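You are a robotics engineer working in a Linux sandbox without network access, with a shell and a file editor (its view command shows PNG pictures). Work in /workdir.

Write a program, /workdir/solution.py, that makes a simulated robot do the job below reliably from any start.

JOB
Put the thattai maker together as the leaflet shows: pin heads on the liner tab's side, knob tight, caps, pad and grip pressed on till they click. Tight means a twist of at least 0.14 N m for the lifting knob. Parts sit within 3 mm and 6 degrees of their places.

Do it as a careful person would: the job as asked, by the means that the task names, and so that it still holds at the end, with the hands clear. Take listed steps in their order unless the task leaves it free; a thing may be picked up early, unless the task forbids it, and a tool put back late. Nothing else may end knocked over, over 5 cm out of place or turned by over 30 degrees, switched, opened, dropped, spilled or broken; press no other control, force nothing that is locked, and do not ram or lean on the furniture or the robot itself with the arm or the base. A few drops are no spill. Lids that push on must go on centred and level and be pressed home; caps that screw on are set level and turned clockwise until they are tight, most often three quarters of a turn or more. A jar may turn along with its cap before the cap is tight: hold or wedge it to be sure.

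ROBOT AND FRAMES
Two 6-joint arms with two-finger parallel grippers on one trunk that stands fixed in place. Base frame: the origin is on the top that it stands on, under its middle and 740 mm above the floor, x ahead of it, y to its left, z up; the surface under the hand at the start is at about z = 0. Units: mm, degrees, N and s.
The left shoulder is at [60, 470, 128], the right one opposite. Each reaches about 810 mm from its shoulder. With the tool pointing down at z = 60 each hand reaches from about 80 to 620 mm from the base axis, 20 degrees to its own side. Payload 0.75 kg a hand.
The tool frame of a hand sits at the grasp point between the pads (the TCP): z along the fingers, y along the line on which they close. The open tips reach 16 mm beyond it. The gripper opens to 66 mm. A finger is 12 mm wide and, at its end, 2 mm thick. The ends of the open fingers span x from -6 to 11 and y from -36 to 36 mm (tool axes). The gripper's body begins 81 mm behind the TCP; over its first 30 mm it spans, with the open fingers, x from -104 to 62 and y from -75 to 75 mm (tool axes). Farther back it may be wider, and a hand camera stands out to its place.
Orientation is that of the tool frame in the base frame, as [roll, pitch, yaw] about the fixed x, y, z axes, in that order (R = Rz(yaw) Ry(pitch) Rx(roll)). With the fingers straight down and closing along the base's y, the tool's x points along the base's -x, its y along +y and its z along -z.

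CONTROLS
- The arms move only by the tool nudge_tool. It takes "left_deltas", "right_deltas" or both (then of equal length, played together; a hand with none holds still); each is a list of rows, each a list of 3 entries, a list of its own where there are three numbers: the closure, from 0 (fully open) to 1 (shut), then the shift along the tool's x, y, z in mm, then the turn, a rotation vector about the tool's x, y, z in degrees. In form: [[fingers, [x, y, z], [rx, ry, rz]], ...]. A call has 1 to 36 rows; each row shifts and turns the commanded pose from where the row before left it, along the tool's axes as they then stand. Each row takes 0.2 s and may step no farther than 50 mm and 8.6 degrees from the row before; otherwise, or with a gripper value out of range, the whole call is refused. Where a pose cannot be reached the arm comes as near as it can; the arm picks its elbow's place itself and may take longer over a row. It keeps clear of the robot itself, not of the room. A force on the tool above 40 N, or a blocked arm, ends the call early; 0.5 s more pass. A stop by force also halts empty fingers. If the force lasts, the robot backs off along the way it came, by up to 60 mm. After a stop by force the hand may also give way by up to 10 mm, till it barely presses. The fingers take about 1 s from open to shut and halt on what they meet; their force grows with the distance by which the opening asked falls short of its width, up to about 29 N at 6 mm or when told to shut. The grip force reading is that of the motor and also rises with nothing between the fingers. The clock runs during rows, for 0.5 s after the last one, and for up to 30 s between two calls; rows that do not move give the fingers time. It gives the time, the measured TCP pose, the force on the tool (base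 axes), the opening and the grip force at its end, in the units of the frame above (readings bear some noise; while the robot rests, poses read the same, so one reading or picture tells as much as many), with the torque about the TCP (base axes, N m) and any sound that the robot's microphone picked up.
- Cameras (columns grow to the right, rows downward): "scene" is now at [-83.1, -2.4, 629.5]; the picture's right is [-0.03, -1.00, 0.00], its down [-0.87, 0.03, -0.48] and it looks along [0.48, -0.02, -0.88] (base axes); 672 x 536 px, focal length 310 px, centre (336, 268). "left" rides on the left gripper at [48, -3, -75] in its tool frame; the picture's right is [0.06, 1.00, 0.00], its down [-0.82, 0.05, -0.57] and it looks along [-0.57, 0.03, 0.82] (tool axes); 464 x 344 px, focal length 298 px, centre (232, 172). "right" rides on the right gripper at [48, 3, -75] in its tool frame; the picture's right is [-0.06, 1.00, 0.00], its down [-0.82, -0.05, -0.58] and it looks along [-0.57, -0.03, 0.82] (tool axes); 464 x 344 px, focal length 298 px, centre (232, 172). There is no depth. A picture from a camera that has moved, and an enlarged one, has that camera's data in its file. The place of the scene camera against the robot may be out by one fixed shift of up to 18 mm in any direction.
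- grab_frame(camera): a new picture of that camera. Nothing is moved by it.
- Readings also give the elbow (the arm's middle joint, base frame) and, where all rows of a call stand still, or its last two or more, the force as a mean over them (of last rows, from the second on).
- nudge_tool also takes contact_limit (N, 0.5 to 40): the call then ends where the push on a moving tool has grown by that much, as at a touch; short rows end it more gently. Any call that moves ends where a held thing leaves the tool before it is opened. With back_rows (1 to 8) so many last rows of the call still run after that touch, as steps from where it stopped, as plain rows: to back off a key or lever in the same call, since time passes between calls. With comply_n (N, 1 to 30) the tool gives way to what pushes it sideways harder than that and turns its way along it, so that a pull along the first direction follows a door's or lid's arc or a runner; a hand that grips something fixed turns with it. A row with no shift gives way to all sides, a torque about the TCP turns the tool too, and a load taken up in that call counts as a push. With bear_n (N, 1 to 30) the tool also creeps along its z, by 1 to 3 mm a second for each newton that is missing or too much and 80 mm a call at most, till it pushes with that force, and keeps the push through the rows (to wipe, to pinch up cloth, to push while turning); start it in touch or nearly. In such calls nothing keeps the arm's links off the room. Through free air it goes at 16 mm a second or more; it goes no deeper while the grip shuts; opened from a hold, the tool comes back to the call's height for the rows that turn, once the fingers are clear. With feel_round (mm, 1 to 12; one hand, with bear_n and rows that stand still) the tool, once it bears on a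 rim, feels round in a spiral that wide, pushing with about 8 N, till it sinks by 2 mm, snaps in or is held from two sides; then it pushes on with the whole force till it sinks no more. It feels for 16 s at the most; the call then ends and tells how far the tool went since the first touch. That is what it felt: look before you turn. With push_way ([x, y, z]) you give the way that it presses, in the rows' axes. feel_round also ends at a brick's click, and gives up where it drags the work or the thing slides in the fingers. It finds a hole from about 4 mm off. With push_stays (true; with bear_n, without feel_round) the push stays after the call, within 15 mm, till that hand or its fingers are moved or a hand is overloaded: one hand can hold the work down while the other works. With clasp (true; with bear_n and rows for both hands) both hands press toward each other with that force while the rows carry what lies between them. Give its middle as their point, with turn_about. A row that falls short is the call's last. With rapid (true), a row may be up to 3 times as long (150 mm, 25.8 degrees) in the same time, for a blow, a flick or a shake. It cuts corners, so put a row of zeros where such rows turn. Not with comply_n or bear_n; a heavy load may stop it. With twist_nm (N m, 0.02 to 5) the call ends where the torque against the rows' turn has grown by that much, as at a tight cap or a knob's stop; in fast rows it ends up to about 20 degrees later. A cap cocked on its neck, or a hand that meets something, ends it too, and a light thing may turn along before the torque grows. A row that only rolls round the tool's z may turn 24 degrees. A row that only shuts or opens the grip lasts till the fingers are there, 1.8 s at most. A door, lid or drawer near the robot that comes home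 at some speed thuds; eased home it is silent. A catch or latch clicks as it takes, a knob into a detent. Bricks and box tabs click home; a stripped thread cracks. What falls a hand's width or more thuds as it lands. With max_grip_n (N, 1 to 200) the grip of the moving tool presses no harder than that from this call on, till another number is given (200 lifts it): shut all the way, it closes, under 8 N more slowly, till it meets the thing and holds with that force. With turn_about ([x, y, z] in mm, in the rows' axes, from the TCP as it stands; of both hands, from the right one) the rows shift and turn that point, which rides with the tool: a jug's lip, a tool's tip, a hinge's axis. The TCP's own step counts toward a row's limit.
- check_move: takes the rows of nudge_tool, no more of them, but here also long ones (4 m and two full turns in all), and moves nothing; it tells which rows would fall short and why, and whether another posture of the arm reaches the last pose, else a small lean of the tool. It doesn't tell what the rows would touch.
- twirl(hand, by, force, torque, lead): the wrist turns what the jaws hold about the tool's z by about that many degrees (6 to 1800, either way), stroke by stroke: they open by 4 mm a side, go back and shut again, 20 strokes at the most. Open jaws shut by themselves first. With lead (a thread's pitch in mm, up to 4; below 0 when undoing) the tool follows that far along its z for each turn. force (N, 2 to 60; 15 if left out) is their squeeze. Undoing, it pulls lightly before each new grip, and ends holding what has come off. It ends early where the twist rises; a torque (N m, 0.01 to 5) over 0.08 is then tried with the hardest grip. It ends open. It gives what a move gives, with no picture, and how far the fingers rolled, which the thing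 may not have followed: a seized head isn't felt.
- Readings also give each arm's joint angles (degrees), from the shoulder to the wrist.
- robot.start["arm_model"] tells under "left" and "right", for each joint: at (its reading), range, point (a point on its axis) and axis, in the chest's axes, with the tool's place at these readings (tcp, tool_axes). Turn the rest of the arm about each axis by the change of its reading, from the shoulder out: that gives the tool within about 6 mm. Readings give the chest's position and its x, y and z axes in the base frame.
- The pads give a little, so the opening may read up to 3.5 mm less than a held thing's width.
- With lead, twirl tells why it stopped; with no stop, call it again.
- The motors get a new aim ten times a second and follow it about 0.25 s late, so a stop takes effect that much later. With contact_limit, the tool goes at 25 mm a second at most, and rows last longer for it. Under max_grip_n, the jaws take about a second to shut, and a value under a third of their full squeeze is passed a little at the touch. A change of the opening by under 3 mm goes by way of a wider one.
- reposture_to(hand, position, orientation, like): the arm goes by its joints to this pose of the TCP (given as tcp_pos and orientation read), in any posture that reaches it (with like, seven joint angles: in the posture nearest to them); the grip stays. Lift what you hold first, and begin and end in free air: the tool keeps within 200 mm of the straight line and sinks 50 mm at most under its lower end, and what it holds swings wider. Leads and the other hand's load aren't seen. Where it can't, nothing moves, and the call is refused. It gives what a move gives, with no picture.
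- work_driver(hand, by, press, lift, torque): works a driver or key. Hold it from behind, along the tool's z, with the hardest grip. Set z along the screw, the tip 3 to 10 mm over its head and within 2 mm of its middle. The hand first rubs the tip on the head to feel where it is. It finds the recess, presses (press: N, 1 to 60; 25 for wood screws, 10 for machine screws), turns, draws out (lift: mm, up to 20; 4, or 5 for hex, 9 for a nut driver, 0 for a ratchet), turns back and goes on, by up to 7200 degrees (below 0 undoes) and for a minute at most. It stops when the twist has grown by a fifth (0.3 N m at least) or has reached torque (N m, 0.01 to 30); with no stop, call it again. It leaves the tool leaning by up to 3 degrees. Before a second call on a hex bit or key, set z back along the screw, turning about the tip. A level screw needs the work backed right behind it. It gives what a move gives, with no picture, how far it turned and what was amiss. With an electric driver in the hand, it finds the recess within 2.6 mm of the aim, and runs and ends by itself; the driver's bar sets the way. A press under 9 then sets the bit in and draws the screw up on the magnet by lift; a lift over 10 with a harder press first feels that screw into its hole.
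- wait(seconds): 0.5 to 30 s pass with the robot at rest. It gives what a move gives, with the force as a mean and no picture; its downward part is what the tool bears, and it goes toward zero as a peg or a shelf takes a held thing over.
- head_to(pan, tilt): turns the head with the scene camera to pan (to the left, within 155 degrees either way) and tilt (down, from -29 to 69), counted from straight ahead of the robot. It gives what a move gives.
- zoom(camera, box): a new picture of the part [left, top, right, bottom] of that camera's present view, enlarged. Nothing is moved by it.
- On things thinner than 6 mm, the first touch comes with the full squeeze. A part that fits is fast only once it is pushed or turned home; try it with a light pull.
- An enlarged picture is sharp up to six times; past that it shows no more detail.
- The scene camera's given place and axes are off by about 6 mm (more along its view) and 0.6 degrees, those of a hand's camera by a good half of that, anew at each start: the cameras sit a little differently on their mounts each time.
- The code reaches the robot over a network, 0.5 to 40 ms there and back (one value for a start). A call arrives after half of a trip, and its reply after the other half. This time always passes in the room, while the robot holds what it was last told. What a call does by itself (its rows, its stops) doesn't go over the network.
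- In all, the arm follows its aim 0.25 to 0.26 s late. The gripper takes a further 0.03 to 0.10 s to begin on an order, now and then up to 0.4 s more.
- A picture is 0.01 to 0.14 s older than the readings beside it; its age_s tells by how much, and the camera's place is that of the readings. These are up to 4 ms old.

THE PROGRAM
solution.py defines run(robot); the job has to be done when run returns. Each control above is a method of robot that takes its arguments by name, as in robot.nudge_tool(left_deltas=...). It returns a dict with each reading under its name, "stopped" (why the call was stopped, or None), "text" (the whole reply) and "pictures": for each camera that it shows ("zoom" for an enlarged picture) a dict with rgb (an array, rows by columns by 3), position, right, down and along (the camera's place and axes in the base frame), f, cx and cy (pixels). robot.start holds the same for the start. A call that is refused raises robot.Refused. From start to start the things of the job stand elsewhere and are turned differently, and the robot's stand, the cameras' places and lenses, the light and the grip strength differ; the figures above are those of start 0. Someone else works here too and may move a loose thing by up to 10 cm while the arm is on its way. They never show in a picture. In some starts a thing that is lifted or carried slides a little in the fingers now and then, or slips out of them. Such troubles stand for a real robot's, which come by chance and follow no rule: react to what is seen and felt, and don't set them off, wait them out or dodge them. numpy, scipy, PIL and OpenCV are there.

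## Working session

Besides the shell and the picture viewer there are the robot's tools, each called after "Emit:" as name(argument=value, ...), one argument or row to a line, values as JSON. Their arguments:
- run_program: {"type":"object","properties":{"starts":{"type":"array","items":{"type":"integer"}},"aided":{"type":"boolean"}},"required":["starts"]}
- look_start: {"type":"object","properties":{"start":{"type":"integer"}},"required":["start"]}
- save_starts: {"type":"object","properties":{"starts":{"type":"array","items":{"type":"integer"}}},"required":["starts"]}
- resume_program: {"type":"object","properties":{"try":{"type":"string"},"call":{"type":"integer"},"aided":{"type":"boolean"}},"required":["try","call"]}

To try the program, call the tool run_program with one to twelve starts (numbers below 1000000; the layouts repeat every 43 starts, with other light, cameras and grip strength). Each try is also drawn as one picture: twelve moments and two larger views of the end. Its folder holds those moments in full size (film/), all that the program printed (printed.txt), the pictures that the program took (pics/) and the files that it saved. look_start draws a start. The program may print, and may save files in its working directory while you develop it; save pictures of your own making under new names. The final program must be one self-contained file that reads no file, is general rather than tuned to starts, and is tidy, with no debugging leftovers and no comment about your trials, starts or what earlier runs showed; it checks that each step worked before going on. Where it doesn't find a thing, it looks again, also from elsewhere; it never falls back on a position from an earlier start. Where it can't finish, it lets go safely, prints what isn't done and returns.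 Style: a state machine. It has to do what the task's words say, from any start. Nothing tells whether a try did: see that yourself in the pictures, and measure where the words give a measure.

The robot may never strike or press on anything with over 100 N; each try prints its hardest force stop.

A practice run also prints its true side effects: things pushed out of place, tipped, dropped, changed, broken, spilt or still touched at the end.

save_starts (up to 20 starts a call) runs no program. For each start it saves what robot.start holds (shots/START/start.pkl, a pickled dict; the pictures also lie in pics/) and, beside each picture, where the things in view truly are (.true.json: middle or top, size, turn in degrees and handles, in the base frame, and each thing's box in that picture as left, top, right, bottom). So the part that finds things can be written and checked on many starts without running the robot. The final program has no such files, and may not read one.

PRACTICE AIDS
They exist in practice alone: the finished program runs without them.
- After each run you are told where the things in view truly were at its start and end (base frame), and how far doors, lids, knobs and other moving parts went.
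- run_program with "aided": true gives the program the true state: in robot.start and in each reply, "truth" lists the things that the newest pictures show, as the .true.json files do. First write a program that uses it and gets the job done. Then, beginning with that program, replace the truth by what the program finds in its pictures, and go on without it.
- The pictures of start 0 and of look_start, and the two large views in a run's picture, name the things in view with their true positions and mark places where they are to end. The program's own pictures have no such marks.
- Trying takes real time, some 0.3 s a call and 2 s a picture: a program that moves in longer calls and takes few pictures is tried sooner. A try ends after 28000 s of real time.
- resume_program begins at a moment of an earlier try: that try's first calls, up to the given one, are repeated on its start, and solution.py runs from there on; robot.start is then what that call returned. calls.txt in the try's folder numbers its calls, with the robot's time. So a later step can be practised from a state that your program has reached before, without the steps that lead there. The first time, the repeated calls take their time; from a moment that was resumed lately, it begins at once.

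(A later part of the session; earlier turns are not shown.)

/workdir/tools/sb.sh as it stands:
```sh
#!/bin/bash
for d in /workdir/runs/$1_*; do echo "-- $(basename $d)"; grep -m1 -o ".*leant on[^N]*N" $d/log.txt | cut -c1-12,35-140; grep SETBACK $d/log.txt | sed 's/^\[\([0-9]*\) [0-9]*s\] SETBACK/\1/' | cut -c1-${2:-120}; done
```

Emit:
run_program(
  starts=[345,346,348,350,351,353,354,356,358,359,360,362],
)

```text
start 345: the program ran to its end; ended at 1411 s after 815 calls; force stops 0; side effects: none; picture: runs/039_start345/film.png
truly, at the start (base frame, mm): hinged base middle [300.0, -1.0, 47.0], turned 69.0 degrees; liner disc middle [441.0, -249.0, 24.0], turned -89.0 degrees; top plate middle [425.0, 272.0, 23.0], turned -89.0 degrees; lever arm middle [310.0, -226.0, 32.0], turned -179.0 degrees; hinge pin middle [240.0, -177.0, 32.0], turned 90.0 degrees; hinge pin middle [241.0, -287.0, 32.0], turned 90.0 degrees; pressure pad middle [179.0, 343.0, 12.0], turned 51.0 degrees; lifting knob middle [508.0, 96.0, 26.0], turned -59.0 degrees; hand grip middle [235.0, 250.0, 34.0], turned -90.0 degrees; pin cap middle [282.0, 134.0, 32.0], turned -89.0 degrees; pin cap middle [227.0, 133.0, 32.0], turned -89.0 degrees; checked cloth middle [649.0, -399.0, 16.0], its own corners [[683.0, -364.0, 1.0], [625.0, -300.0, 3.0], [592.0, -469.0, 7.0], [747.0, -483.0, 1.0]], 29% lying open; teal parts board middle [358.0, 16.0, 16.0], turned -89.0 degrees
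truly, at the end (base frame, mm): hinged base middle [305.0, 5.0, 47.0], turned -87.0 degrees; liner disc middle [307.0, -11.0, 44.0], turned -86.0 degrees; top plate middle [320.0, 23.0, 45.0], turned -88.0 degrees; lever arm middle [295.0, 3.0, 69.0], turned -87.0 degrees; hinge pin middle [214.0, -3.0, 69.0], turned 3.0 degrees; hinge pin middle [396.0, 8.0, 43.0], turned 0.0 degrees; pressure pad middle [291.0, 6.0, 55.0], turned 56.0 degrees; lifting knob middle [303.0, 95.0, 55.0], turned -118.0 degrees; hand grip middle [367.0, 7.0, 69.0], turned 90.0 degrees; pin cap middle [212.0, 29.0, 69.0], turned 3.0 degrees; pin cap middle [394.0, 40.0, 43.0], turned 4.0 degrees; checked cloth middle [649.0, -399.0, 16.0], its own corners [[683.0, -364.0, 1.0], [625.0, -300.0, 3.0], [592.0, -469.0, 7.0], [747.0, -483.0, 1.0]], 29% lying open
liner: the liner is not where it was
The thattai maker is put together.

start 346: the program ran to its end; ended at 1013 s after 967 calls; force stops 0; side effects: tp pad is still touched; picture: runs/039_start346/film.png
truly, at the start (base frame, mm): hinged base middle [324.0, -24.0, 47.0], turned -90.0 degrees; liner disc middle [371.0, -327.0, 24.0], turned -89.0 degrees; top plate middle [309.0, 210.0, 23.0], turned -175.0 degrees; lever arm middle [257.0, -265.0, 32.0], turned -180.0 degrees; hinge pin middle [187.0, -216.0, 32.0], turned 90.0 degrees; hinge pin middle [187.0, -326.0, 32.0], turned 90.0 degrees; pressure pad middle [91.0, 324.0, 7.0], turned -109.0 degrees; lifting knob middle [225.0, 407.0, 14.0], turned -11.0 degrees; hand grip middle [183.0, 211.0, 34.0], turned -90.0 degrees; pin cap middle [229.0, 94.0, 32.0], turned -89.0 degrees; pin cap middle [174.0, 94.0, 32.0], turned -89.0 degrees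; checked cloth middle [599.0, -399.0, 16.0], its own corners [[633.0, -364.0, 1.0], [575.0, -300.0, 3.0], [542.0, -469.0, 7.0], [697.0, -483.0, 1.0]], 29% lying open
truly, at the end (base frame, mm): hinged base middle [303.0, -11.0, 47.0], turned -89.0 degrees; liner disc middle [305.0, -27.0, 44.0], turned -89.0 degrees; top plate middle [319.0, 7.0, 45.0], turned -91.0 degrees; lever arm middle [257.0, -265.0, 32.0], turned -180.0 degrees; hinge pin middle [186.0, -216.0, 32.0], turned 161.0 degrees; hinge pin middle [394.0, -12.0, 43.0], turned -179.0 degrees; pressure pad middle [185.0, -105.0, 49.0], turned 173.0 degrees; lifting knob middle [305.0, 79.0, 55.0], turned -44.0 degrees; hand grip middle [183.0, 211.0, 34.0], turned -90.0 degrees; pin cap middle [229.0, 94.0, 32.0], turned -91.0 degrees; pin cap middle [394.0, 21.0, 43.0], turned 1.0 degrees; teal parts board middle [305.0, -24.0, 16.0], turned -90.0 degrees; checked cloth middle [599.0, -399.0, 16.0], its own corners [[633.0, -364.0, 1.0], [575.0, -300.0, 3.0], [542.0, -469.0, 7.0], [697.0, -483.0, 1.0]], 29% lying open; thattai maker leaflet middle [614.0, -18.0, 133.0], turned -88.0 degrees
pad: the left arm was held up
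pad: the left arm was held up
pad: the left arm was held up
pad: the left arm was held up
pad: the left arm was held up
pad: the left arm was stopped on its way
pad: the left arm was held up
pad: the left arm was held up
the left arm was held up
Not done: pad, lever, high pin, high cap, grip

start 348: the program ran to its end; ended at 1094 s after 670 calls; force stops 0; side effects: none; picture: runs/039_start348/film.png
truly, at the start (base frame, mm): hinged base middle [366.0, -19.0, 47.0], turned -91.0 degrees; liner disc middle [400.0, -297.0, 24.0], turned -1.0 degrees; top plate middle [418.0, 240.0, 23.0], turned 85.0 degrees; lever arm middle [292.0, -259.0, 32.0], turned 179.0 degrees; hinge pin middle [223.0, -207.0, 32.0], turned 89.0 degrees; hinge pin middle [221.0, -317.0, 32.0], turned 89.0 degrees; pressure pad middle [128.0, 210.0, 7.0], turned 3.0 degrees; lifting knob middle [136.0, 320.0, 14.0], turned -122.0 degrees; hand grip middle [233.0, 220.0, 34.0], turned -91.0 degrees; pin cap middle [275.0, 102.0, 32.0], turned -91.0 degrees; pin cap middle [220.0, 103.0, 32.0], turned -91.0 degrees; teal parts board middle [347.0, -19.0, 16.0], turned -91.0 degrees; thattai maker leaflet middle [656.0, 4.0, 133.0], turned -93.0 degrees
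truly, at the end (base frame, mm): hinged base middle [313.0, -26.0, 47.0], turned -86.0 degrees; liner disc middle [316.0, -41.0, 44.0], turned -86.0 degrees; top plate middle [327.0, -8.0, 45.0], turned -88.0 degrees; lever arm middle [292.0, -259.0, 32.0], turned 179.0 degrees; hinge pin middle [223.0, -207.0, 32.0], turned 169.0 degrees; hinge pin middle [404.0, -22.0, 43.0], turned -176.0 degrees; pressure pad middle [299.0, -25.0, 55.0], turned 19.0 degrees; lifting knob middle [310.0, 64.0, 55.0], turned 96.0 degrees; hand grip middle [233.0, 220.0, 34.0], turned -103.0 degrees; pin cap middle [275.0, 102.0, 32.0], turned -103.0 degrees; pin cap middle [401.0, 10.0, 43.0], turned -176.0 degrees; checked cloth middle [649.0, -349.0, 16.0], its own corners [[683.0, -314.0, 1.0], [625.0, -250.0, 3.0], [592.0, -419.0, 7.0], [747.0, -433.0, 1.0]], 29% lying open
lever: no hand can take the lever as it lies
lever: no hand can take the lever as it lies
lever: no hand can take the lever as it lies
lever: no hand can take the lever as it lies
lever: no hand can take the lever as it lies
lever: no hand can take the lever as it lies
lever: no hand can take the lever as it lies
lever: no hand can take the lever as it lies
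Not done: lever, high pin, high cap, grip

start 350: the program ran to its end; ended at 1394 s after 769 calls; force stops 0; side effects: none; picture: runs/039_start350/film.png
truly, at the start (base frame, mm): hinged base middle [292.0, -103.0, 47.0], turned 94.0 degrees; liner disc middle [390.0, -316.0, 24.0], turned -90.0 degrees; top plate middle [376.0, 204.0, 23.0], turned -90.0 degrees; lever arm middle [260.0, -293.0, 32.0], turned -180.0 degrees; hinge pin middle [190.0, -243.0, 32.0], turned 90.0 degrees; hinge pin middle [190.0, -353.0, 32.0], turned 90.0 degrees; pressure pad middle [111.0, 274.0, 7.0], turned 12.0 degrees; lifting knob middle [111.0, 193.0, 14.0], turned -91.0 degrees; hand grip middle [187.0, 184.0, 34.0], turned -90.0 degrees; pin cap middle [233.0, 67.0, 32.0], turned -90.0 degrees; pin cap middle [178.0, 67.0, 32.0], turned -90.0 degrees; teal parts board middle [308.0, -52.0, 16.0], turned -90.0 degrees; thattai maker leaflet middle [610.0, -57.0, 133.0], turned -92.0 degrees
truly, at the end (base frame, mm): hinged base middle [314.0, -34.0, 47.0], turned -90.0 degrees; liner disc middle [316.0, -49.0, 44.0], turned -90.0 degrees; top plate middle [330.0, -17.0, 45.0], turned -91.0 degrees; lever arm middle [304.0, -33.0, 69.0], turned -90.0 degrees; hinge pin middle [223.0, -35.0, 69.0], turned -1.0 degrees; hinge pin middle [405.0, -36.0, 43.0], turned 180.0 degrees; pressure pad middle [300.0, -31.0, 55.0], turned -47.0 degrees; lifting knob middle [317.0, 56.0, 55.0], turned -51.0 degrees; hand grip middle [376.0, -34.0, 69.0], turned 89.0 degrees; pin cap middle [223.0, -3.0, 69.0], turned 0.0 degrees; pin cap middle [405.0, -4.0, 43.0], turned 0.0 degrees; checked cloth middle [599.0, -399.0, 16.0], its own corners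 [[633.0, -364.0, 1.0], [575.0, -300.0, 3.0], [542.0, -469.0, 7.0], [697.0, -483.0, 1.0]], 29% lying open
plate: the plate is not where it was
The thattai maker is put together.

start 351: the program ran to its end; ended at 1473 s after 1041 calls; force stops 0; side effects: none; picture: runs/039_start351/film.png
truly, at the start (base frame, mm): hinged base middle [324.0, -20.0, 47.0], turned -90.0 degrees; liner disc middle [357.0, -274.0, 24.0], turned -84.0 degrees; top plate middle [387.0, 192.0, 23.0], turned -6.0 degrees; lever arm middle [255.0, -261.0, 32.0], turned 180.0 degrees; hinge pin middle [185.0, -211.0, 32.0], turned 90.0 degrees; hinge pin middle [185.0, -321.0, 32.0], turned 90.0 degrees; pressure pad middle [129.0, 331.0, 11.0], turned -81.0 degrees; lifting knob middle [85.0, 254.0, 14.0], turned 77.0 degrees; hand grip middle [185.0, 216.0, 34.0], turned -90.0 degrees; pin cap middle [230.0, 99.0, 32.0], turned -90.0 degrees; pin cap middle [175.0, 99.0, 32.0], turned -90.0 degrees; teal parts board middle [305.0, -20.0, 16.0], turned -90.0 degrees; thattai maker leaflet middle [624.0, -57.0, 133.0], turned -91.0 degrees
truly, at the end (base frame, mm): hinged base middle [323.0, -17.0, 47.0], turned -88.0 degrees; liner disc middle [325.0, -33.0, 44.0], turned -88.0 degrees; top plate middle [338.0, 0.0, 45.0], turned -90.0 degrees; lever arm middle [313.0, -17.0, 69.0], turned -88.0 degrees; hinge pin middle [232.0, -22.0, 69.0], turned 1.0 degrees; hinge pin middle [414.0, -17.0, 43.0], turned -88.0 degrees; pressure pad middle [309.0, -16.0, 55.0], turned -95.0 degrees; lifting knob middle [323.0, 72.0, 55.0], turned -163.0 degrees; hand grip middle [385.0, -15.0, 69.0], turned 91.0 degrees; pin cap middle [413.0, 15.0, 43.0], turned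 2.0 degrees; pin cap middle [231.0, 10.0, 69.0], turned -124.0 degrees; checked cloth middle [599.0, -399.0, 16.0], its own corners [[633.0, -364.0, 1.0], [575.0, -300.0, 3.0], [542.0, -469.0, 7.0], [697.0, -483.0, 1.0]], 29% lying open
plate: the plate is not where it was
plate: the left hand does not hold the plate
The thattai maker is put together.

start 353: the program ran to its end; ended at 1026 s after 618 calls; force stops 0; side effects: none; picture: runs/039_start353/film.png
truly, at the start (base frame, mm): hinged base middle [395.0, 28.0, 47.0], turned 174.0 degrees; liner disc middle [392.0, -332.0, 24.0], turned -111.0 degrees; top plate middle [419.0, 393.0, 23.0], turned -160.0 degrees; lever arm middle [269.0, -203.0, 32.0], turned 175.0 degrees; hinge pin middle [203.0, -147.0, 32.0], turned 86.0 degrees; hinge pin middle [194.0, -257.0, 32.0], turned 86.0 degrees; pressure pad middle [175.0, 201.0, 13.0], turned -169.0 degrees; lifting knob middle [234.0, 74.0, 26.0], turned -133.0 degrees; hand grip middle [237.0, 278.0, 34.0], turned -95.0 degrees; pin cap middle [272.0, 158.0, 32.0], turned -95.0 degrees; pin cap middle [218.0, 162.0, 32.0], turned -95.0 degrees; teal parts board middle [338.0, 33.0, 16.0], turned -95.0 degrees; thattai maker leaflet middle [662.0, -1.0, 133.0], turned -90.0 degrees
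truly, at the end (base frame, mm): hinged base middle [274.0, -6.0, 47.0], turned -92.0 degrees; liner disc middle [274.0, -22.0, 44.0], turned -92.0 degrees; top plate middle [290.0, 10.0, 45.0], turned -93.0 degrees; lever arm middle [269.0, -207.0, 32.0], turned 176.0 degrees; hinge pin middle [203.0, -147.0, 32.0], turned 168.0 degrees; hinge pin middle [364.0, -11.0, 43.0], turned -13.0 degrees; pressure pad middle [260.0, -3.0, 55.0], turned -4.0 degrees; lifting knob middle [280.0, 84.0, 55.0], turned 85.0 degrees; hand grip middle [237.0, 278.0, 34.0], turned -124.0 degrees; pin cap middle [272.0, 158.0, 32.0], turned -110.0 degrees; pin cap middle [365.0, 21.0, 43.0], turned -2.0 degrees; checked cloth middle [649.0, -349.0, 16.0], its own corners [[683.0, -314.0, 1.0], [625.0, -250.0, 3.0], [592.0, -419.0, 7.0], [747.0, -433.0, 1.0]], 29% lying open
lever: no hand can take the lever as it lies
lever: no hand can take the lever as it lies
lever: no hand can take the lever as it lies
lever: no hand can take the lever as it lies
lever: no hand can take the lever as it lies
lever: no hand can take the lever as it lies
lever: no hand can take the lever as it lies
lever: no hand can take the lever as it lies
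Not done: lever, high pin, high cap, grip

start 354: the program ran to its end; ended at 1064 s after 533 calls; force stops 0; side effects: none; picture: runs/039_start354/film.png
truly, at the start (base frame, mm): hinged base middle [377.0, -23.0, 47.0], turned -7.0 degrees; liner disc middle [393.0, -359.0, 24.0], turned -5.0 degrees; top plate middle [361.0, 270.0, 23.0], turned 121.0 degrees; lever arm middle [257.0, -251.0, 32.0], turned 179.0 degrees; hinge pin middle [188.0, -199.0, 32.0], turned 89.0 degrees; hinge pin middle [186.0, -309.0, 32.0], turned 89.0 degrees; pressure pad middle [109.0, 357.0, 7.0], turned 49.0 degrees; lifting knob middle [187.0, 68.0, 26.0], turned -95.0 degrees; hand grip middle [196.0, 228.0, 34.0], turned -91.0 degrees; pin cap middle [239.0, 110.0, 32.0], turned -91.0 degrees; pin cap middle [184.0, 111.0, 32.0], turned -91.0 degrees; teal parts board middle [312.0, -11.0, 16.0], turned -91.0 degrees; thattai maker leaflet middle [621.0, -63.0, 133.0], turned -89.0 degrees
truly, at the end (base frame, mm): hinged base middle [285.0, -4.0, 47.0], turned -85.0 degrees; liner disc middle [287.0, -20.0, 44.0], turned -85.0 degrees; top plate middle [299.0, 14.0, 45.0], turned -87.0 degrees; lever arm middle [257.0, -251.0, 32.0], turned 179.0 degrees; hinge pin middle [188.0, -199.0, 32.0], turned 173.0 degrees; hinge pin middle [375.0, 1.0, 43.0], turned -30.0 degrees; pressure pad middle [271.0, -3.0, 55.0], turned -55.0 degrees; lifting knob middle [281.0, 86.0, 55.0], turned 79.0 degrees; hand grip middle [196.0, 228.0, 34.0], turned -101.0 degrees; pin cap middle [239.0, 110.0, 32.0], turned -112.0 degrees; pin cap middle [373.0, 33.0, 43.0], turned 5.0 degrees; checked cloth middle [599.0, -399.0, 16.0], its own corners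 [[633.0, -364.0, 1.0], [575.0, -300.0, 3.0], [542.0, -469.0, 7.0], [697.0, -483.0, 1.0]], 29% lying open
plate: the plate is not where it was
lever: no hand can take the lever as it lies
lever: no hand can take the lever as it lies
lever: no hand can take the lever as it lies
lever: no hand can take the lever as it lies
lever: no hand can take the lever as it lies
lever: no hand can take the lever as it lies
lever: the lever is not where it was
lever: no hand can take the lever as it lies
Not done: lever, high pin, high cap, grip

start 356: the program ran to its end; ended at 1384 s after 939 calls; force stops 0; side effects: none; picture: runs/039_start356/film.png
truly, at the start (base frame, mm): hinged base middle [304.0, 0.0, 47.0], turned 7.0 degrees; liner disc middle [346.0, -232.0, 24.0], turned -83.0 degrees; top plate middle [332.0, 304.0, 23.0], turned -177.0 degrees; lever arm middle [207.0, -272.0, 32.0], turned -179.0 degrees; hinge pin middle [136.0, -223.0, 32.0], turned 91.0 degrees; hinge pin middle [138.0, -333.0, 32.0], turned 91.0 degrees; pressure pad middle [166.0, 294.0, 19.0], turned 20.0 degrees; lifting knob middle [199.0, 360.0, 14.0], turned -114.0 degrees; hand grip middle [129.0, 204.0, 34.0], turned -89.0 degrees; pin cap middle [176.0, 88.0, 32.0], turned -89.0 degrees; pin cap middle [121.0, 87.0, 32.0], turned -89.0 degrees; checked cloth middle [549.0, -399.0, 16.0], its own corners [[583.0, -364.0, 1.0], [525.0, -300.0, 3.0], [492.0, -469.0, 7.0], [647.0, -483.0, 1.0]], 29% lying open
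truly, at the end (base frame, mm): hinged base middle [252.0, -12.0, 47.0], turned -86.0 degrees; liner disc middle [254.0, -28.0, 44.0], turned -85.0 degrees; top plate middle [267.0, 6.0, 45.0], turned -87.0 degrees; lever arm middle [242.0, -13.0, 69.0], turned -86.0 degrees; hinge pin middle [161.0, -20.0, 69.0], turned -175.0 degrees; hinge pin middle [343.0, -7.0, 43.0], turned -176.0 degrees; pressure pad middle [238.0, -11.0, 55.0], turned -176.0 degrees; lifting knob middle [249.0, 78.0, 55.0], turned 148.0 degrees; hand grip middle [314.0, -8.0, 69.0], turned -71.0 degrees; pin cap middle [158.0, 11.0, 69.0], turned -175.0 degrees; pin cap middle [340.0, 25.0, 43.0], turned -176.0 degrees; checked cloth middle [549.0, -399.0, 16.0], its own corners [[583.0, -364.0, 1.0], [525.0, -300.0, 3.0], [492.0, -469.0, 7.0], [647.0, -483.0, 1.0]], 29% lying open
The thattai maker is put together.

start 358: the program ran to its end; ended at 1300 s after 743 calls; force stops 0; side effects: none; picture: runs/039_start358/film.png
truly, at the start (base frame, mm): hinged base middle [251.0, -38.0, 47.0], turned -74.0 degrees; liner disc middle [385.0, -285.0, 24.0], turned -90.0 degrees; top plate middle [301.0, 316.0, 23.0], turned 2.0 degrees; lever arm middle [255.0, -261.0, 32.0], turned -180.0 degrees; hinge pin middle [185.0, -211.0, 32.0], turned 90.0 degrees; hinge pin middle [185.0, -321.0, 32.0], turned 90.0 degrees; pressure pad middle [113.0, 180.0, 7.0], turned -24.0 degrees; lifting knob middle [270.0, 120.0, 26.0], turned 176.0 degrees; hand grip middle [185.0, 216.0, 34.0], turned -90.0 degrees; pin cap middle [230.0, 99.0, 32.0], turned -90.0 degrees; pin cap middle [175.0, 99.0, 32.0], turned -90.0 degrees; checked cloth middle [599.0, -399.0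, 16.0], its own corners [[633.0, -364.0, 1.0], [575.0, -300.0, 3.0], [542.0, -469.0, 7.0], [697.0, -483.0, 1.0]], 29% lying open
truly, at the end (base frame, mm): hinged base middle [289.0, -8.0, 47.0], turned -87.0 degrees; liner disc middle [291.0, -24.0, 44.0], turned -87.0 degrees; top plate middle [304.0, 10.0, 45.0], turned -89.0 degrees; lever arm middle [279.0, -9.0, 69.0], turned -88.0 degrees; hinge pin middle [198.0, -14.0, 69.0], turned 3.0 degrees; hinge pin middle [380.0, -5.0, 43.0], turned -90.0 degrees; pressure pad middle [274.0, -6.0, 55.0], turned -55.0 degrees; lifting knob middle [287.0, 82.0, 55.0], turned 7.0 degrees; hand grip middle [351.0, -6.0, 69.0], turned 91.0 degrees; pin cap middle [196.0, 18.0, 69.0], turned 3.0 degrees; pin cap middle [378.0, 27.0, 43.0], turned 3.0 degrees; checked cloth middle [599.0, -399.0, 16.0], its own corners [[633.0, -364.0, 1.0], [575.0, -300.0, 3.0], [542.0, -469.0, 7.0], [697.0, -483.0, 1.0]], 29% lying open
The thattai maker is put together.

start 359: the program ran to its end; ended at 1008 s after 588 calls; force stops 0; side effects: none; picture: runs/039_start359/film.png
truly, at the start (base frame, mm): hinged base middle [364.0, 16.0, 47.0], turned -91.0 degrees; liner disc middle [424.0, -324.0, 24.0], turned 108.0 degrees; top plate middle [260.0, 434.0, 19.0], turned 87.0 degrees; lever arm middle [293.0, -224.0, 32.0], turned 179.0 degrees; hinge pin middle [223.0, -173.0, 32.0], turned 89.0 degrees; hinge pin middle [222.0, -283.0, 32.0], turned 89.0 degrees; pressure pad middle [173.0, 229.0, 13.0], turned 66.0 degrees; lifting knob middle [334.0, 144.0, 26.0], turned 37.0 degrees; hand grip middle [228.0, 253.0, 34.0], turned -91.0 degrees; pin cap middle [272.0, 136.0, 32.0], turned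 -91.0 degrees; pin cap middle [217.0, 137.0, 32.0], turned -91.0 degrees; checked cloth middle [649.0, -349.0, 16.0], its own corners [[683.0, -314.0, 1.0], [625.0, -250.0, 3.0], [592.0, -419.0, 7.0], [747.0, -433.0, 1.0]], 29% lying open; teal parts board middle [345.0, 16.0, 16.0], turned -91.0 degrees
truly, at the end (base frame, mm): hinged base middle [309.0, -5.0, 47.0], turned -88.0 degrees; liner disc middle [311.0, -21.0, 44.0], turned -87.0 degrees; top plate middle [325.0, 12.0, 45.0], turned -89.0 degrees; lever arm middle [293.0, -224.0, 32.0], turned 179.0 degrees; hinge pin middle [400.0, -4.0, 43.0], turned -100.0 degrees; hinge pin middle [222.0, -283.0, 32.0], turned 166.0 degrees; pressure pad middle [295.0, -4.0, 55.0], turned -144.0 degrees; lifting knob middle [309.0, 85.0, 55.0], turned 102.0 degrees; hand grip middle [228.0, 253.0, 34.0], turned -116.0 degrees; pin cap middle [399.0, 28.0, 43.0], turned 2.0 degrees; pin cap middle [217.0, 137.0, 32.0], turned -105.0 degrees; checked cloth middle [649.0, -349.0, 16.0], its own corners [[683.0, -314.0, 1.0], [625.0, -250.0, 3.0], [592.0, -419.0, 7.0], [747.0, -433.0, 1.0]], 29% lying open
lever: no hand can take the lever as it lies
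lever: no hand can take the lever as it lies
lever: no hand can take the lever as it lies
lever: no hand can take the lever as it lies
lever: no hand can take the lever as it lies
lever: no hand can take the lever as it lies
lever: no hand can take the lever as it lies
lever: no hand can take the lever as it lies
Not done: lever, high pin, high cap, grip

start 360: the program ran to its end; ended at 1304 s after 694 calls; force stops 0; side effects: none; picture: runs/039_start360/film.png
truly, at the start (base frame, mm): hinged base middle [398.0, 38.0, 47.0], turned 92.0 degrees; liner disc middle [412.0, -323.0, 24.0], turned -82.0 degrees; top plate middle [418.0, 317.0, 23.0], turned 24.0 degrees; lever arm middle [276.0, -218.0, 32.0], turned 177.0 degrees; hinge pin middle [209.0, -164.0, 32.0], turned 87.0 degrees; hinge pin middle [202.0, -274.0, 32.0], turned 87.0 degrees; pressure pad middle [173.0, 318.0, 7.0], turned 47.0 degrees; lifting knob middle [244.0, 192.0, 26.0], turned -53.0 degrees; hand grip middle [233.0, 262.0, 34.0], turned -93.0 degrees; pin cap middle [271.0, 143.0, 32.0], turned -93.0 degrees; pin cap middle [216.0, 146.0, 32.0], turned -93.0 degrees; checked cloth middle [649.0, -349.0, 16.0], its own corners [[683.0, -314.0, 1.0], [625.0, -250.0, 3.0], [592.0, -419.0, 7.0], [747.0, -433.0, 1.0]], 29% lying open; teal parts board middle [339.0, 20.0, 16.0], turned -93.0 degrees
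truly, at the end (base frame, mm): hinged base middle [301.0, -6.0, 47.0], turned -95.0 degrees; liner disc middle [301.0, -22.0, 44.0], turned -95.0 degrees; top plate middle [319.0, 10.0, 45.0], turned -97.0 degrees; lever arm middle [291.0, -5.0, 69.0], turned -95.0 degrees; hinge pin middle [392.0, -17.0, 43.0], turned -112.0 degrees; hinge pin middle [211.0, 1.0, 69.0], turned 175.0 degrees; pressure pad middle [288.0, -2.0, 55.0], turned -164.0 degrees; lifting knob middle [313.0, 83.0, 55.0], turned -30.0 degrees; hand grip middle [363.0, -11.0, 69.0], turned -60.0 degrees; pin cap middle [214.0, 33.0, 69.0], turned 173.0 degrees; pin cap middle [395.0, 15.0, 43.0], turned -5.0 degrees; checked cloth middle [649.0, -349.0, 16.0], its own corners [[683.0, -314.0, 1.0], [625.0, -250.0, 3.0], [592.0, -419.0, 7.0], [747.0, -433.0, 1.0]], 29% lying open
plate: the plate is not where it was
The thattai maker is put together.

start 362: the program ran to its end; ended at 1332 s after 783 calls; force stops 0; side effects: none; picture: runs/039_start362/film.png
truly, at the start (base frame, mm): hinged base middle [364.0, -39.0, 47.0], turned 1.0 degrees; liner disc middle [363.0, -280.0, 24.0], turned -104.0 degrees; top plate middle [368.0, 228.0, 23.0], turned 172.0 degrees; lever arm middle [250.0, -264.0, 32.0], turned -180.0 degrees; hinge pin middle [180.0, -214.0, 32.0], turned 91.0 degrees; hinge pin middle [180.0, -324.0, 32.0], turned 91.0 degrees; pressure pad middle [150.0, 2.0, 19.0], turned -149.0 degrees; lifting knob middle [162.0, 50.0, 26.0], turned -38.0 degrees; hand grip middle [177.0, 213.0, 34.0], turned -90.0 degrees; pin cap middle [223.0, 96.0, 32.0], turned -90.0 degrees; pin cap middle [168.0, 96.0, 32.0], turned -90.0 degrees; teal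 parts board middle [298.0, -23.0, 16.0], turned -90.0 degrees; thattai maker leaflet middle [603.0, -12.0, 133.0], turned -94.0 degrees
truly, at the end (base frame, mm): hinged base middle [295.0, 7.0, 47.0], turned -86.0 degrees; liner disc middle [297.0, -9.0, 44.0], turned -85.0 degrees; top plate middle [309.0, 24.0, 45.0], turned -87.0 degrees; lever arm middle [285.0, 6.0, 69.0], turned -86.0 degrees; hinge pin middle [385.0, 11.0, 43.0], turned -86.0 degrees; hinge pin middle [204.0, -2.0, 69.0], turned -176.0 degrees; pressure pad middle [280.0, 7.0, 55.0], turned 61.0 degrees; lifting knob middle [291.0, 96.0, 55.0], turned 73.0 degrees; hand grip middle [357.0, 11.0, 69.0], turned 67.0 degrees; pin cap middle [202.0, 30.0, 69.0], turned -176.0 degrees; pin cap middle [383.0, 43.0, 43.0], turned 4.0 degrees; checked cloth middle [599.0, -399.0, 16.0], its own corners [[633.0, -364.0, 1.0], [575.0, -300.0, 3.0], [542.0, -469.0, 7.0], [697.0, -483.0, 1.0]], 29% lying open
The thattai maker is put together.
```

```bash
cd /workdir && tools/sb.sh 039 | cut -c1-150
```

```text
-- 039_start345
71  liner fetch the liner is not where it was @ pick pinch confirm
-- 039_start346
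851  pad regrasp the left arm was held up @ relay lay_down settle
866  pad recover the left arm was held up @ put_aside lay_down settle
881  pad recover the left arm was held up @ put_aside lay_down settle
896  pad recover the left arm was held up @ put_aside lay_down settle
911  pad recover the left arm was held up @ put_aside lay_down settle
921  pad recover the left arm was stopped on its way @ put_aside lay_down travel
936  pad recover the left arm was held up @ put_aside lay_down settle
951  pad recover the left arm was held up @ put_aside lay_down settle
-- 039_start348
612  lever regrasp no hand can take the lever as it lies @ 
620  lever regrasp no hand can take the lever as it lies @ 
628  lever regrasp no hand can take the lever as it lies @ 
636  lever regrasp no hand can take the lever as it lies @ 
644  lever regrasp no hand can take the lever as it lies @ 
652  lever regrasp no hand can take the lever as it lies @ 
660  lever regrasp no hand can take the lever as it lies @ 
668  lever regrasp no hand can take the lever as it lies @ 
-- 039_start350
134  plate fetch the plate is not where it was @ pick pinch confirm
-- 039_start351
79  plate fetch the plate is not where it was @ pick pinch confirm
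92  plate fetch the left hand does not hold the plate @ lift check_hold
-- 039_start353
602  lever regrasp no hand can take the lever as it lies @ 
604  lever regrasp no hand can take the lever as it lies @ 
606  lever regrasp no hand can take the lever as it lies @ 
608  lever regrasp no hand can take the lever as it lies @ 
610  lever regrasp no hand can take the lever as it lies @ 
612  lever regrasp no hand can take the lever as it lies @ 
614  lever regrasp no hand can take the lever as it lies @ 
616  lever regrasp no hand can take the lever as it lies @ 
-- 039_start354
101  plate fetch the plate is not where it was @ pick pinch confirm
489  lever regrasp no hand can take the lever as it lies @ 
494  lever regrasp no hand can take the lever as it lies @ 
499  lever regrasp no hand can take the lever as it lies @ 
504  lever regrasp no hand can take the lever as it lies @ 
509  lever regrasp no hand can take the lever as it lies @ 
514  lever regrasp no hand can take the lever as it lies @ 
519  lever regrasp the lever is not where it was @ peer_at confirm
531  lever regrasp no hand can take the lever as it lies @ 
-- 039_start356
-- 039_start358
-- 039_start359
481  lever regrasp no hand can take the lever as it lies @ 
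496  lever regrasp no hand can take the lever as it lies @ 
511  lever regrasp no hand can take the lever as it lies @ 
526  lever regrasp no hand can take the lever as it lies @ 
541  lever regrasp no hand can take the lever as it lies @ 
557  lever regrasp no hand can take the lever as it lies @ 
572  lever regrasp no hand can take the lever as it lies @ 
587  lever regrasp no hand can take the lever as it lies @ 
-- 039_start360
102  plate fetch the plate is not where it was @ pick pinch confirm
-- 039_start362
```

```bash
cd /workdir && wc -l src/* && ls
```

```text
   134 src/10_kin.py
   254 src/20_vision.py
   116 src/30_parts.py
   164 src/40_belief.py
   207 src/50_arm.py
   302 src/60_bench.py
   139 src/70_moves.py
   226 src/80_handling.py
   140 src/85_staging.py
   472 src/90_job.py
  2154 total
dev
exp
pics
runs
shots
solution.py
src
start0
tools
```

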